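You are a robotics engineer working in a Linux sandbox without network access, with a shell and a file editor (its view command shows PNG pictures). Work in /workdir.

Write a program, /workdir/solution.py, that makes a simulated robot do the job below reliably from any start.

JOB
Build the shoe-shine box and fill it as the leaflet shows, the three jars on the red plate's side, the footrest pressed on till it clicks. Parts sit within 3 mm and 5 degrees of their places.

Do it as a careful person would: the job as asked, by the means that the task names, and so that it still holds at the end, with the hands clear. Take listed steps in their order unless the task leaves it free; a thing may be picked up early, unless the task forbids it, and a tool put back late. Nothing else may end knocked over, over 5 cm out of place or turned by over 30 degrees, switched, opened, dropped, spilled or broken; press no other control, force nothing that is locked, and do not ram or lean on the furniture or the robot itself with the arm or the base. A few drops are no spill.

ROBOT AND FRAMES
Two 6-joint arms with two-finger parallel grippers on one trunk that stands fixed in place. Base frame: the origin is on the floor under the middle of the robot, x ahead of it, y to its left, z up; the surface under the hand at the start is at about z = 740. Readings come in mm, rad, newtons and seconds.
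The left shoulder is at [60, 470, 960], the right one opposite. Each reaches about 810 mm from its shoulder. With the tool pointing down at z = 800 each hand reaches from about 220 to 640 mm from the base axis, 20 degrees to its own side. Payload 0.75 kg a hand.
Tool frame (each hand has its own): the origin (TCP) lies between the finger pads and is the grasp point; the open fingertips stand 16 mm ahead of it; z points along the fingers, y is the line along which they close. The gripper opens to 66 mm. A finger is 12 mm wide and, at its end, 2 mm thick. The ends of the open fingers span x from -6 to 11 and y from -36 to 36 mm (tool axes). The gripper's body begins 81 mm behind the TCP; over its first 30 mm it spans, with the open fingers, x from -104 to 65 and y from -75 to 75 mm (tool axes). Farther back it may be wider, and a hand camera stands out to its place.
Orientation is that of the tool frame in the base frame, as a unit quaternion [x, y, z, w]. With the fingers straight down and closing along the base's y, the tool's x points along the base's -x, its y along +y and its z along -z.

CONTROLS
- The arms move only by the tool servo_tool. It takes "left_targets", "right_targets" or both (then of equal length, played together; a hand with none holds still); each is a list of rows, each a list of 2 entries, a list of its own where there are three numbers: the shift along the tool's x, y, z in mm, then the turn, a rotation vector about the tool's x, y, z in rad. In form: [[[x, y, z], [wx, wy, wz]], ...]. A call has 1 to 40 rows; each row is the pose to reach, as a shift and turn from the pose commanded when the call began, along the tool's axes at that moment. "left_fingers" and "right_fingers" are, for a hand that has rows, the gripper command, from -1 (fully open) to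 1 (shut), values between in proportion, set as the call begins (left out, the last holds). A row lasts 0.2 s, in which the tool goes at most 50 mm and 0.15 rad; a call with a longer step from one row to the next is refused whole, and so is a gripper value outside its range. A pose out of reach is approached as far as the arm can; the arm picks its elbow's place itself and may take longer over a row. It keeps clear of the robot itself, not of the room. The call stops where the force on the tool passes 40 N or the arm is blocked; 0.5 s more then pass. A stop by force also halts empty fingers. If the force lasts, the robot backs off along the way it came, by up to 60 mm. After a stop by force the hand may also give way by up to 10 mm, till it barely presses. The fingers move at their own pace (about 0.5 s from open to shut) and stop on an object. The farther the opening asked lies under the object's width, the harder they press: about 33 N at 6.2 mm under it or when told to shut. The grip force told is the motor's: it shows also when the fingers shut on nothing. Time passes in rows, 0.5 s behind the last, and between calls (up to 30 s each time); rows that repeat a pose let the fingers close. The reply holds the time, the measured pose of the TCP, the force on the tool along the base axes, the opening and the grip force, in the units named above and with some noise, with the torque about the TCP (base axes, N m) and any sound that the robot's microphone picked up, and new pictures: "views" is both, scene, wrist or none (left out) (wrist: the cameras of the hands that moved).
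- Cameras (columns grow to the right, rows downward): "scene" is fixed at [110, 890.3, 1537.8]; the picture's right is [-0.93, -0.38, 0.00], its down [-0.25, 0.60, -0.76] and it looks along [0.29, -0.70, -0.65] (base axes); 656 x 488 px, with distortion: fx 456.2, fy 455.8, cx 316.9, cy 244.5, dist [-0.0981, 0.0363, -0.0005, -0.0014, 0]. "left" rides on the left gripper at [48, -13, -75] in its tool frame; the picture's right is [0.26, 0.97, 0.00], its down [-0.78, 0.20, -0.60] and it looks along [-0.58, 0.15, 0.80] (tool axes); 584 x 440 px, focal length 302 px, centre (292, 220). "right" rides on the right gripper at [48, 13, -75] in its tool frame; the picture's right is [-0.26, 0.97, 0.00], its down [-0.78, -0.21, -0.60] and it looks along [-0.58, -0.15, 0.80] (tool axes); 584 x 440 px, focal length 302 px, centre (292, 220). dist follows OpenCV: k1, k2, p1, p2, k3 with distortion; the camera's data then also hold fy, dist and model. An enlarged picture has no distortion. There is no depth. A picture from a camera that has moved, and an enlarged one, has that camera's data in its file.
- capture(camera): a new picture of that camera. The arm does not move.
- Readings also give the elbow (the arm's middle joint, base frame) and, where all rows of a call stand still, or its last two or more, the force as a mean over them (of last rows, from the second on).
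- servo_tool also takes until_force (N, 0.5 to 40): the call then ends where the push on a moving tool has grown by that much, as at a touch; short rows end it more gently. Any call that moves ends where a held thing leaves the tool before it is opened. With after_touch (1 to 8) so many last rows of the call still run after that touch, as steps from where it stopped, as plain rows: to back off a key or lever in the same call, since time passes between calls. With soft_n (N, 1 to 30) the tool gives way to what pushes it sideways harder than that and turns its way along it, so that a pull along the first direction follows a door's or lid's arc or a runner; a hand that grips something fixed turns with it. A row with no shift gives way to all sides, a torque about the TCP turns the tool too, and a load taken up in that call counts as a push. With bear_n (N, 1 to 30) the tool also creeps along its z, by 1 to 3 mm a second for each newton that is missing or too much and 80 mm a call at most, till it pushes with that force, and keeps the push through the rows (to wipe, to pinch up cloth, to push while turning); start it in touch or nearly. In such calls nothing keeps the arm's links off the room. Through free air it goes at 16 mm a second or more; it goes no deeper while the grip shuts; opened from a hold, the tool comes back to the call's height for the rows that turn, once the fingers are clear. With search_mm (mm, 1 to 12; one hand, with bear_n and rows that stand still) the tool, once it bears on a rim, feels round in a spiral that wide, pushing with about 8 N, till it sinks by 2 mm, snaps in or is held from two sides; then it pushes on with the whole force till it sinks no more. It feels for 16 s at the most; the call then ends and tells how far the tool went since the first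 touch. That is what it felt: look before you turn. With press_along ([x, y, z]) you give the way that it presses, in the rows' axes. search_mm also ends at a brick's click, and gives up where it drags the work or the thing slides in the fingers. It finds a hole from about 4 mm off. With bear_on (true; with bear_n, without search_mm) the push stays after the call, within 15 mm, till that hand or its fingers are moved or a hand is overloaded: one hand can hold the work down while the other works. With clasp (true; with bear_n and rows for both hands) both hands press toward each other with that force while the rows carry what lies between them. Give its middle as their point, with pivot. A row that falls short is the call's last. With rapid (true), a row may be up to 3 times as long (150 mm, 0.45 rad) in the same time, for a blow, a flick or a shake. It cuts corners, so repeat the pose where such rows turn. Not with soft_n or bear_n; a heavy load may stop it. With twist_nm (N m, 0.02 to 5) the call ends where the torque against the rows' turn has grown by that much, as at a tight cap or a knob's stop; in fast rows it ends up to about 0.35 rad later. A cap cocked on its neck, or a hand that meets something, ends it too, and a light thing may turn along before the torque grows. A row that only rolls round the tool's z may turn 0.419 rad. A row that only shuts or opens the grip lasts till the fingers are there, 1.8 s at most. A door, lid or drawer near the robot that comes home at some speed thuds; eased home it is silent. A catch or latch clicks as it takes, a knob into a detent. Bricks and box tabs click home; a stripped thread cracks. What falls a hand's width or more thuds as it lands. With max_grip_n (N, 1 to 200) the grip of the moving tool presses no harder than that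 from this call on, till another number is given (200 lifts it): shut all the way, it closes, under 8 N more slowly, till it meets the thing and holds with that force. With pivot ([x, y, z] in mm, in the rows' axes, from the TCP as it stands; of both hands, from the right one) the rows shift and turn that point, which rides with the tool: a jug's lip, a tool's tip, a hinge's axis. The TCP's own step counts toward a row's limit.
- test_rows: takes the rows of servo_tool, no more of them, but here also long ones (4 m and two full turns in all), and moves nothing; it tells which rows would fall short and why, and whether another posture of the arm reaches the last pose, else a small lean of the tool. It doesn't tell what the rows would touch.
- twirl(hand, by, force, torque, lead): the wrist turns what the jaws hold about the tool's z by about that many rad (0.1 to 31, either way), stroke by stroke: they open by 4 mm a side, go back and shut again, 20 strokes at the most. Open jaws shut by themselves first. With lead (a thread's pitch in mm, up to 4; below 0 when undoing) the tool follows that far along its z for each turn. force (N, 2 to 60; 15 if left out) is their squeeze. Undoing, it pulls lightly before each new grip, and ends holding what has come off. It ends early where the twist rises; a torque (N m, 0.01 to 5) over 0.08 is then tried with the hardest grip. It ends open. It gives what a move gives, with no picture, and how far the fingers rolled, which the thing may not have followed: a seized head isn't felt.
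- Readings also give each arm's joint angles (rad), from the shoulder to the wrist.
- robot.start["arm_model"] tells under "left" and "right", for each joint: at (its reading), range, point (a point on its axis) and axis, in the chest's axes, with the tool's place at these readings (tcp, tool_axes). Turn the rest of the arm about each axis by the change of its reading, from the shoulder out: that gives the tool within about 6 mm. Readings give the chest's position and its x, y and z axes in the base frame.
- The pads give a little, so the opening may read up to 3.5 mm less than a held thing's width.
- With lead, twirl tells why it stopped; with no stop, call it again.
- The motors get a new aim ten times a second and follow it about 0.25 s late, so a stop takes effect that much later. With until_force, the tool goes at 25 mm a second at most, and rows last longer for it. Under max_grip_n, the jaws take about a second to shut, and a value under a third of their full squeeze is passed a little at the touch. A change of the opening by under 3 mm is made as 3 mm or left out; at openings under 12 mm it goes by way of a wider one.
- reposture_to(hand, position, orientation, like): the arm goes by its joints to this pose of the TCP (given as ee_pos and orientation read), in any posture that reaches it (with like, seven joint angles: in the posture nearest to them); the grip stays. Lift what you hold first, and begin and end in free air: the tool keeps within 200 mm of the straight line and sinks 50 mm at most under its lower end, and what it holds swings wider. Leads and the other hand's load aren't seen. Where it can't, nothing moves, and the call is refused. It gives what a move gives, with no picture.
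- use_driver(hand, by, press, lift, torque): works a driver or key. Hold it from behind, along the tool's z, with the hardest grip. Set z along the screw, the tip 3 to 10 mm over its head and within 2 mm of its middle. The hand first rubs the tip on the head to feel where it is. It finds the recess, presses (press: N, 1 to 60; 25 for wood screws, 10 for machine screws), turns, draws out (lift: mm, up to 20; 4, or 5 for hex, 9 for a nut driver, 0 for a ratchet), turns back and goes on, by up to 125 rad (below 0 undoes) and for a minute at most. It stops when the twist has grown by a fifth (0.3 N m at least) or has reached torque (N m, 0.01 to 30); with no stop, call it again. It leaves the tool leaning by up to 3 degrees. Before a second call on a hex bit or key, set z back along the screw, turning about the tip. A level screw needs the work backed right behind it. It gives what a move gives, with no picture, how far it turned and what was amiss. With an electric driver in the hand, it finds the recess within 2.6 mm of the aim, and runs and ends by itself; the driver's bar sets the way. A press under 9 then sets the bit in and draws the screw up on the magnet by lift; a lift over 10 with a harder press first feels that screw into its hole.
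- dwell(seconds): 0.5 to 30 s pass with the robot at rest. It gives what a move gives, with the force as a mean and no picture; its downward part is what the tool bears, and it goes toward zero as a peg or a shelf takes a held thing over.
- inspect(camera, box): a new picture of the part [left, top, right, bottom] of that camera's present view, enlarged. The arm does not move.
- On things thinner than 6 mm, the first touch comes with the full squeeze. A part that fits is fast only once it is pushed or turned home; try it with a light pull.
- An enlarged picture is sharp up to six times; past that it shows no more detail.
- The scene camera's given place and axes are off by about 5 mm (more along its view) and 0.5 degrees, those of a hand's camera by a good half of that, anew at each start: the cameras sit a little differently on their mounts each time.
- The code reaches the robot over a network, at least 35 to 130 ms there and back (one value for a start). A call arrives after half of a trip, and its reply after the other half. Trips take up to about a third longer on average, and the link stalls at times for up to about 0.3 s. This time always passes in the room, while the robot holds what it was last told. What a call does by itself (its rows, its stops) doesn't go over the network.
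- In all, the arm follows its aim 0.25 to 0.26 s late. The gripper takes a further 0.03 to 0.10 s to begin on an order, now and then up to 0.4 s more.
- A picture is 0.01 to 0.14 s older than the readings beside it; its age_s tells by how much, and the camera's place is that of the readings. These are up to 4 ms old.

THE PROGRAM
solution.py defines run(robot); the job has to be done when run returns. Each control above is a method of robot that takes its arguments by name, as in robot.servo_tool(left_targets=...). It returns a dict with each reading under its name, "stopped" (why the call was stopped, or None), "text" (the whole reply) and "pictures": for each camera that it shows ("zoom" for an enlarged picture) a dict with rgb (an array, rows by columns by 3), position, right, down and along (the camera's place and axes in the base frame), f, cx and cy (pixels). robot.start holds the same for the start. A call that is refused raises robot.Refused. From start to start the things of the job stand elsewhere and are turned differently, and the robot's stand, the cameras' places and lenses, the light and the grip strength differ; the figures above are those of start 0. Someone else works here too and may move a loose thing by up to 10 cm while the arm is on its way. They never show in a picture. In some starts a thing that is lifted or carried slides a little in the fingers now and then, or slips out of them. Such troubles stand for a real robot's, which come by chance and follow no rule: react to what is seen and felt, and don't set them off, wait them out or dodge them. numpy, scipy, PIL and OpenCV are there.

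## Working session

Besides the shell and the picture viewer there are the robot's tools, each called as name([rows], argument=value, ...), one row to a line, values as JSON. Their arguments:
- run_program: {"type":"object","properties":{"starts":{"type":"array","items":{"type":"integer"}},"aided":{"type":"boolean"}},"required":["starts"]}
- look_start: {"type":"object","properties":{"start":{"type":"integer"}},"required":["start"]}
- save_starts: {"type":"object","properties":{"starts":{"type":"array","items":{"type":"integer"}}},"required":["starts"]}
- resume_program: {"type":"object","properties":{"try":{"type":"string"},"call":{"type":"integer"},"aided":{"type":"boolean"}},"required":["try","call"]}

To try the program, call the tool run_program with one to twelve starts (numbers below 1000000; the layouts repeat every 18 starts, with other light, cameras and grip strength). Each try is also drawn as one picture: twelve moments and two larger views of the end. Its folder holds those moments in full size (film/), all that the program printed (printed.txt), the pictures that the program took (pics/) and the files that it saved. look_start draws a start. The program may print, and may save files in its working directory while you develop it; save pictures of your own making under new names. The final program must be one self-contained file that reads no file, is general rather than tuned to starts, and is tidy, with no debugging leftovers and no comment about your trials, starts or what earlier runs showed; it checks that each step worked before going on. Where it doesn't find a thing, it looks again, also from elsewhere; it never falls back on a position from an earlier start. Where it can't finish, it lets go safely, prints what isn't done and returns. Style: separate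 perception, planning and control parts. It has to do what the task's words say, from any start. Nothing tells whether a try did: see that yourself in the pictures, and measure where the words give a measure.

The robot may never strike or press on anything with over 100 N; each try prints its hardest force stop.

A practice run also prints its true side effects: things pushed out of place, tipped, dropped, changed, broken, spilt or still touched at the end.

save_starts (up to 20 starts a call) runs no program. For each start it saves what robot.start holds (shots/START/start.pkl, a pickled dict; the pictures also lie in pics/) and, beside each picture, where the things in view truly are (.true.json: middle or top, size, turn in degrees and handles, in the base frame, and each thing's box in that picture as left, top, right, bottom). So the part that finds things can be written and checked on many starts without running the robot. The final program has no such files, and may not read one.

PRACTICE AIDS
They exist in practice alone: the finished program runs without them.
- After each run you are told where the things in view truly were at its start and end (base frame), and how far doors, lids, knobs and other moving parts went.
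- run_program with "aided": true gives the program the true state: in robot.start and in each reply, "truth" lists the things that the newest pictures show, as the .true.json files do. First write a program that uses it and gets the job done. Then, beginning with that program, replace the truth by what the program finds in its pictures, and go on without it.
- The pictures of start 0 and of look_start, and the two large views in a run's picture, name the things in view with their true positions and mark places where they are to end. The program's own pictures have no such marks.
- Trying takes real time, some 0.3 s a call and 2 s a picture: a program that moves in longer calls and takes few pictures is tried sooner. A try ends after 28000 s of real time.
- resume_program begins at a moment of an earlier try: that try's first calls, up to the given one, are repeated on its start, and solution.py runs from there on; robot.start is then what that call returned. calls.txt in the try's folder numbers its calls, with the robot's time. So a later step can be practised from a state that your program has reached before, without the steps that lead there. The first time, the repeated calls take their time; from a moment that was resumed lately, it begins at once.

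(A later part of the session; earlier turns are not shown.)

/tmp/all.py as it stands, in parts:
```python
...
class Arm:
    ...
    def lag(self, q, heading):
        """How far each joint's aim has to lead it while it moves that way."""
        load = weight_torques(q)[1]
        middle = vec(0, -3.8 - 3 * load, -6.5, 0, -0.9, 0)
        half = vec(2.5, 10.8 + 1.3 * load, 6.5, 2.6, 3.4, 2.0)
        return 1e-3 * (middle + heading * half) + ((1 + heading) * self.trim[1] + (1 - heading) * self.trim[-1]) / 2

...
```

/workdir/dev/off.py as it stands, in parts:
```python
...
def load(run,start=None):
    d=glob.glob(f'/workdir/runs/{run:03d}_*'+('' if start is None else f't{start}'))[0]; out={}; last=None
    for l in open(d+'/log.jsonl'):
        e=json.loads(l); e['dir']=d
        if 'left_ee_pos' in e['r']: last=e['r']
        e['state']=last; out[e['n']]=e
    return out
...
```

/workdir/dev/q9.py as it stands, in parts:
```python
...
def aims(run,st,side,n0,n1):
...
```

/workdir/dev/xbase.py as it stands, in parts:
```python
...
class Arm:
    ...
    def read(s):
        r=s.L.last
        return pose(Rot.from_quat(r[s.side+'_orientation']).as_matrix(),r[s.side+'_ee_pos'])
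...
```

```bash
cd /workdir; cat > dev/q10.py <<'E'
src=open('/workdir/dev/q9.py').read().split("if __name__")[0]; exec(src)
for run,st in [(30,29),(30,40),(31,37),(31,52),(31,49)]:
    L=load(run,st); n=[k for k,e in L.items() if e['r'].get('heard')=='snap'][0]; side='left' if 'left_targets' in L[n]['kw'] else 'right'
    arm,A=aims(run,st,side,n-2,n+6); arm.trim={1:np.zeros(6),-1:np.zeros(6)}; print(run,st,side)
    for k,(aim,q,r) in A.items(): print(' ',k,'aim-q-mid',((aim-q-arm.lag(q,np.zeros(6)))*1e3).round(0),r[side+'_ee_pos'],r[side+'_ft_force'],r[side+'_wrist_torque'],r[side+'_finger_gap'],r.get('heard') or '')
print(load(31,49)[1076]['r']['text'][:600])
E
python3 dev/q10.py
```

```text
30 29 left
  1031 aim-q-mid [-14.  41.  18. -32.  13.  -8.] [497.4, 165.8, 907.8] [3.9, -8.9, 15.1] [-0.55, 0.03, 0.2] 50.8 
  1032 aim-q-mid [-16.  51.  26. -40.  16.  -6.] [496.5, 166.8, 907.2] [6.8, -12.6, 20.0] [-0.62, 0.05, 0.22] 50.8 
  1033 aim-q-mid [-22.  58.  32. -36.  22. -13.] [495.4, 168.0, 906.9] [12.4, -18.6, 24.0] [-0.5, 0.12, 0.36] 50.8 snap
  1034 aim-q-mid [-1. -1.  1.  2.  1.  1.] [495.2, 167.6, 907.0] [-2.8, 0.5, -3.5] [-0.06, -0.13, 0.0] 50.8 
  1035 aim-q-mid [-0. -1.  0.  1.  1.  1.] [495.2, 167.5, 907.2] [-3.0, 2.1, -4.9] [-0.15, -0.12, 0.05] 50.8 
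  1036 aim-q-mid [-0. -1.  2.  1. -3.  1.] [494.9, 167.7, 907.4] [-2.1, 1.5, -1.9] [-0.18, -0.13, 0.01] 64.8 
  1037 aim-q-mid [ -2. -19. -12.  -2.  10.   3.] [492.7, 174.5, 951.8] [0.1, -0.2, -4.8] [-0.11, -0.13, 0.0] 64.8 
30 40 right
  1151 aim-q-mid [-0. 23.  5. -2.  0.  8.] [468.8, 1.1, 902.7] [3.1, 3.1, 3.5] [-0.09, 0.14, 0.16] 52.4 
  1153 aim-q-mid [-12.  45.  20. -40.  12. -10.] [466.7, 0.7, 900.0] [-0.6, 7.1, 14.4] [0.39, 0.1, -0.35] 52.4 snap
  1154 aim-q-mid [ 1. -2.  4.  1. -0. -2.] [466.6, 0.9, 900.2] [-1.2, -1.3, -2.1] [0.23, -0.09, -0.03] 52.4 
  1155 aim-q-mid [-1. -1.  2.  3.  0.  0.] [466.5, 1.0, 900.3] [-1.8, -0.2, -2.8] [0.23, -0.12, -0.04] 52.4 
  1156 aim-q-mid [-1. -1.  2. -1. -2.  0.] [465.7, 1.6, 900.4] [-6.4, -5.2, -2.2] [0.06, -0.21, -0.08] 65.9 
  1157 aim-q-mid [ -3. -16.  -1.   0.  12.   4.] [468.6, -18.5, 941.1] [13.1, 12.4, 0.3] [0.15, -0.18, -0.1] 65.9 
  1159 aim-q-mid [  1. -18.  11.  -3.   5.   1.] [331.0, -449.6, 1030.3] [7.6, 1.2, 2.4] [0.04, -0.17, -0.02] 65.9 
31 37 right
  1091 aim-q-mid [ 2. 19. 10.  0. -6.  4.] [503.4, 48.9, 903.6] [-1.0, -2.1, 3.2] [-0.15, 0.2, 0.16] 54.7 
  1093 aim-q-mid [-21.  57.  18. -49.  22. -20.] [499.2, 48.5, 901.6] [6.1, 13.1, 17.8] [0.39, 0.41, -0.28] 54.4 snap
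  1094 aim-q-mid [ -1.   5. -22.  -6.  12.  14.] [498.6, 47.8, 901.9] [0.2, 0.4, -2.2] [0.23, -0.15, -0.06] 54.4 
  1095 aim-q-mid [-1. -3. -2.  0.  2.  4.] [498.6, 47.9, 901.8] [11.3, 9.2, -0.1] [-0.19, 0.15, 0.15] 54.4 
  1096 aim-q-mid [-1. -3.  3. -2. -4.  3.] [498.2, 48.1, 903.6] [-7.8, -5.4, -0.6] [0.16, -0.16, -0.08] 65.6 
  1097 aim-q-mid [ -3. -28.  13.   5.   2.   2.] [498.3, 17.7, 938.9] [12.6, 11.0, -0.6] [0.02, -0.17, -0.13] 65.6 
  1099 aim-q-mid [  1. -15.   6.  -5.   7.   6.] [330.0, -450.2, 1030.7] [7.6, 1.3, 0.9] [0.04, -0.26, -0.05] 65.6 
31 52 right
  1076 aim-q-mid [ 3. 22.  3.  6.  1.  0.] [445.3, 94.9, 890.9] [-11.6, -12.9, 0.5] [0.21, -0.1, -0.11] 52.2 
  1078 aim-q-mid [-14.  59.  12. -36.  25. -18.] [442.4, 93.5, 890.2] [8.9, 17.8, 16.4] [0.3, 0.31, -0.31] 52.2 snap
  1079 aim-q-mid [ 0. -8. 14.  8. -7. -4.] [442.6, 93.5, 890.2] [3.1, 1.5, -3.3] [-0.02, 0.16, -0.01] 52.2 
  1080 aim-q-mid [ 0. -2.  2.  4.  1.  2.] [442.7, 93.6, 890.1] [1.6, 1.9, -3.0] [-0.09, 0.15, 0.02] 52.2 
  1081 aim-q-mid [ 0. -2.  2.  4.  3.  2.] [442.7, 93.6, 890.4] [2.0, 2.3, -1.2] [-0.1, 0.11, 0.06] 66.0 
  1082 aim-q-mid [ -6. -24.   5.   6.   9.  -6.] [440.4, 65.0, 924.4] [11.2, 13.5, -1.0] [0.03, -0.11, -0.08] 66.0 
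  1084 aim-q-mid [ -8.  -5.   0.  -1.   8. -10.] [328.2, -447.7, 1031.2] [7.6, 1.4, 2.4] [0.05, -0.21, -0.05] 66.0 
31 49 right
  1074 aim-q-mid [ 3. 22. -4.  1.  3.  4.] [452.7, 28.7, 905.2] [-3.5, -2.4, 2.0] [-0.05, -0.01, -0.02] 52.5 
  1076 aim-q-mid [-12.  43.  26. -35.   8. -21.] [450.0, 27.6, 903.5] [0.0, 5.3, 15.4] [0.37, 0.4, -0.24] 52.5 snap
  1077 aim-q-mid [  0.  -5.  22.  10. -21. -14.] [450.7, 28.3, 908.8] [-6.7, -6.4, -3.4] [-0.06, 0.2, -0.06] 52.5 
  1078 aim-q-mid [  1.  -2.  19.   8. -18. -11.] [451.3, 28.7, 914.4] [-12.1, -9.9, -4.4] [0.14, 0.01, -0.18] 52.5 
  1079 aim-q-mid [  1.  -2.  19.   8. -11.  -6.] [452.6, 29.7, 914.8] [0.2, -0.9, 0.4] [-0.17, 0.09, 0.06] 66.0 
  1080 aim-q-mid [ -0. -26.  14.   3.   3.   2.] [454.5, 4.7, 953.0] [9.5, 10.1, 0.0] [0.07, -0.2, -0.1] 66.0 
t: 1953.2
left_ee_pos: [326.4, -2.5, 1011.9]
left_orientation: [0.262, 0.858, -0.112, 0.427]
left_ft_force: [0.2, 2.0, 1.1]
left_mean force: [-0.58, 2.17, 1.3]
left_wrist_torque: [0.05, -0.03, 0.04]
left_finger_gap: 66.0
left_grasp_force: 0.0
left_joint angles: [1.244, 0.241, 0.0, 1.681, -0.946, 0.67, 1.255]
left_elbow: [102.1, 346.9, 1236.9]
right_ee_pos: [450.0, 27.6, 903.5]
right_orientation: [0.664, 0.69, 0.221, -0.185]
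right_ft_force: [0.0, 5.3, 15.4]
right_mean force: [-0.14, 5.47, 15.25]
right_wrist_torque: [0.37, 0.4, -0.24]
right_finger_gap: 52.5
right_grasp_force: 29.7
right_joint an
```

View /workdir/runs/031_start49/film.png

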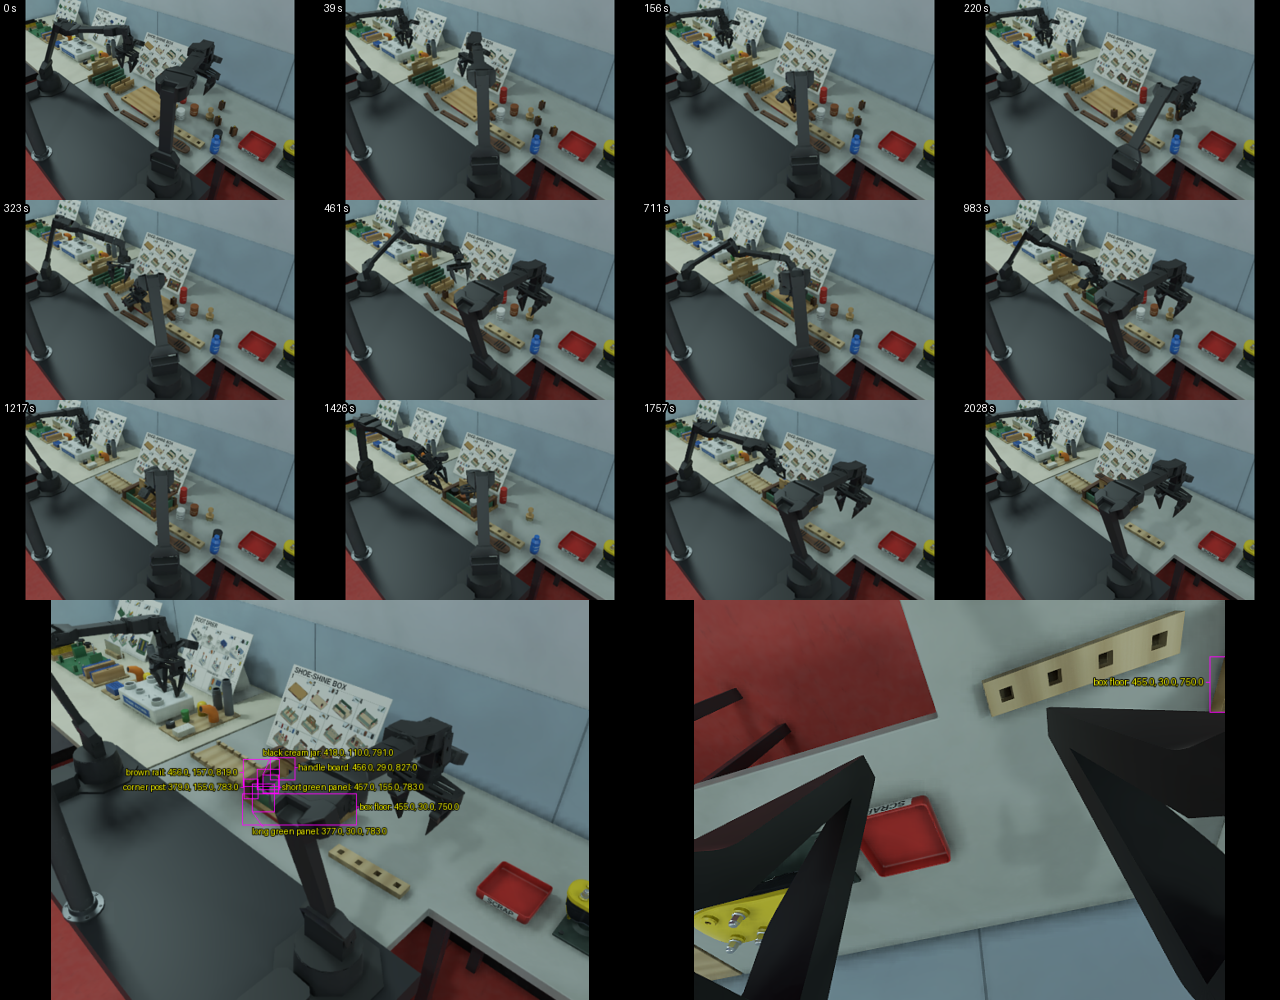

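```bash
cd /workdir; ls runs/031_start49/film runs/031_start49/pics | head -40; ls start0/pics; python3 -c "
import json;d=json.load(open('shots/0/pics/000_scene.true.json'));print(d.keys());print(d['things'][0]); print([t['name'] for t in d['things']])"
```

```text
runs/031_start49/film:
00_0s.png
01_39s.png
02_156s.png
03_220s.png
04_323s.png
05_461s.png
06_711s.png
07_983s.png
08_1217s.png
09_1426s.png
10_1757s.png
11_2028s.png

runs/031_start49/pics:
000_left.json
000_left.png
000_right.json
000_right.png
000_scene.json
000_scene.png
006_left.json
006_left.png
008_left.json
008_left.png
010_left.json
010_left.png
013_left.json
013_left.png
015_left.json
015_left.png
018_left.json
018_left.png
020_left.json
020_left.png
022_left.json
022_left.png
025_left.json
025_left.png
027_left.json
000_left.json
000_left.png
000_right.json
000_right.png
000_scene.json
000_scene.png
dict_keys(['time_s', 'things'])
{'name': 'box floor', 'centre': [455.0, 80.0, 750.0], 'size': [290.0, 197.0, 20.0], 'yaw': -90.0, 'tilt': 0, 'foot_top_z': [740.0, 760.0], 'box': [253, 211, 367, 304]}
['box floor', 'long green panel', 'short green panel', 'slotted divider', 'brown rail', 'long green panel', 'short green panel', 'slotted divider', 'brown rail', 'handle board', 'corner post', 'corner post', 'corner post', 'corner post', 'black cream jar', 'brown cream jar']
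```

```bash
cd /workdir; grep -E "^\[(9[789][0-9]|10[0-7][0-9])\] (footrest|handle)" runs/031_start49/see.txt | cut -c1-140 | sed 's/ board//' | awk -F' sd' '{print $1}' | head -60; python3 dev/show.py 0.75 3 31:49:990=footrest 992=footrest 995=footrest 1006=footrest 1064=footrest 1069=footrest
```

```text
[974] handle OK 0.81 n 190 s 1.4 [0.1 0.2 0.1] [ 0. -0. -0.]
[974] handle OK 0.67 n 168 s 1.2 [-0.   0.1 -0. ] [0.1 0.  0. ]
[974] handle OK 0.72 n 128 s 0.9 [ 0.  -0.  -0.1] [-0.  0. -0.]
[974] handle OK 0.83 n 162 s 1.4 [-0.   0.   0.1] [-0.  0. -0.]
[976] footrest OK 0.70 n 196 s 2.3 [ 0.1 -0.2  0.3] [-0.1  0.  -0.1]
[978] footrest OK 0.67 n 237 s 1.5 [-0.1 -0.2  0.2] [-0.1  0.1 -0. ]
[981] footrest OK 0.62 n 253 s 1.3 [ 0.1 -0.4 -0.2] [-0.1 -0.  -0. ]
[986] footrest OK 0.64 n 253 s 0.2 [ 0.   0.3 -0. ] [0.3 0.  0.1]
[988] footrest OK 0.63 n 253 s 0.7 [ 0. -0.  0.] [-0.   0.1 -0. ]
[990] handle OK 0.67 n 122 s 1.0 [-0.2  0.2  0. ] [ 0.1  0.  -0. ]
[990] footrest MOVED 0.49/0.55 n 299 s 1.6 [-0.8 -1.3  0.6] [-0.3 -0.   0.1]
[993] handle OK 0.71 n 98 s 2.4 [0.1 0.2 0. ] [ 0. -0.  0.]
[993] footrest OK 0.57/0.56 n 297 s 1.0 [0.  0.1 0.1] [-0.1 -0.  -0. ]
[995] handle OK 0.66 n 138 s 1.0 [ 0.  -0.  -0.1] [-0.1  0.   0. ]
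[995] footrest MOVED 0.46/0.51 n 228 s 0.6 [ 0.5 -0.3 -1.3] [-0.7  0.3 -0. ]
[1006] handle MOVED 0.48/0.64 n 138 s 2.4 [ 0.2 -1.4 -0.2] [-1.5 -0.   0.1]
[1006] footrest OK 0.55/0.54 n 222 s 0.6 [ 0.1 -0.1  0. ] [-0.1 -0.7  0. ]
[1015] handle OK 0.72 n 152 s 2.1 [-0.1  0.2 -0.1] [0.2 0.  0.1]
[1015] footrest OK 0.56/0.54 n 222 s 1.5 [ 0.6  0.  -0.3] [-0.  -0.9 -0.1]
[1017] handle OK 0.54/0.54 n 181 s 1.4 [-0.2 -0.1  0.1] [0.  0.1 0.1]
[1017] footrest MOVED 0.44/0.69 n 68 s 1.6 [-3.7 -1.2 -1. ] [-1.  -0.4 -0.2]
[1022] handle OK 0.56/0.55 n 160 s 0.9 [0. 0. 0.] [ 0. -0.  0.]
[1022] footrest OK 0.69 n 68 s 1.4 [-0.1 -0.7 -0. ] [-0.6 -1.3  0.1]
[1028] handle OK 0.53/0.56 n 164 s 1.6 [-0.1 -0.  -0. ] [ 0.  0. -0.]
[1028] footrest OK 0.72 n 68 s 1.0 [-0.1 -0.3 -0.3] [-0.2 -1.1 -0.2]
[1038] handle OK 0.56/0.56 n 157 s 1.0 [-0.   0.1 -0. ] [-0.  0.  0.]
[1038] footrest OK 0.73 n 69 s 1.2 [ 0.2 -0.3  0.2] [-0.2 -1.3 -0.2]
[1040] handle OK 0.62/0.63 n 165 s 1.5 [0.1 0.1 0.1] [-0. -0. -0.]
[1040] footrest MOVED 0.29/0.54 n 286 s 2.5 [5.3 2.1 1.2] [2.9 0.1 0.3]
[1048] handle OK 0.62/0.63 n 167 s 1.9 [-0.   0.1  0. ] [-0.  0. -0.]
[1048] footrest OK 0.53/0.51 n 285 s 2.2 [0.7 0.4 0.3] [-0.1 -0.6 -0.1]
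[1059] handle OK 0.63 n 172 s 2.4 [-0.1 -0.1 -0. ] [0. 0. 0.]
[1059] footrest OK 0.51/0.53 n 282 s 1.0 [0.2 0.  0.4] [ 0.  -0.9  0. ]
[1062] footrest MOVED 0.47/0.62/0.62 n 259 s 2.2 [-0.   1.8  0.1] [-0.2 -0.2 -0.3]
[1064] handle OK 0.70 n 141 s 1.3 [-0.5  0.2  0.2] [ 0.2  0.  -0. ]
[1064] footrest OK 0.53/0.55 n 312 s 3.6 [-0.2 -0.4  0.3] [-0.2 -0.1 -0. ]
[1067] handle OK 0.68 n 104 s 1.4 [ 0.1  0.1 -0.1] [ 0.1 -0.  -0.1]
[1067] footrest OK 0.56/0.56 n 310 s 2.9 [-0.1 -0.6  0.1] [0.  0.1 0. ]
[1069] handle OK 0.60/0.63 n 148 s 1.3 [ 0. -0. -0.] [-0.   0.1 -0. ]
[1069] footrest OK 0.51/0.55 n 217 s 3.0 [ 0.1  0.1 -0.2] [-0.1  0.1 -0.1]
[1075] handle OK 0.58/0.60 n 112 s 0.7 [-0.  -0.1 -0. ] [-0.  0.  0.]
[1075] footrest OK 0.53/0.57 n 216 s 2.0 [-0.2  0.1 -0.6] [0.1 0.5 0.2]
```

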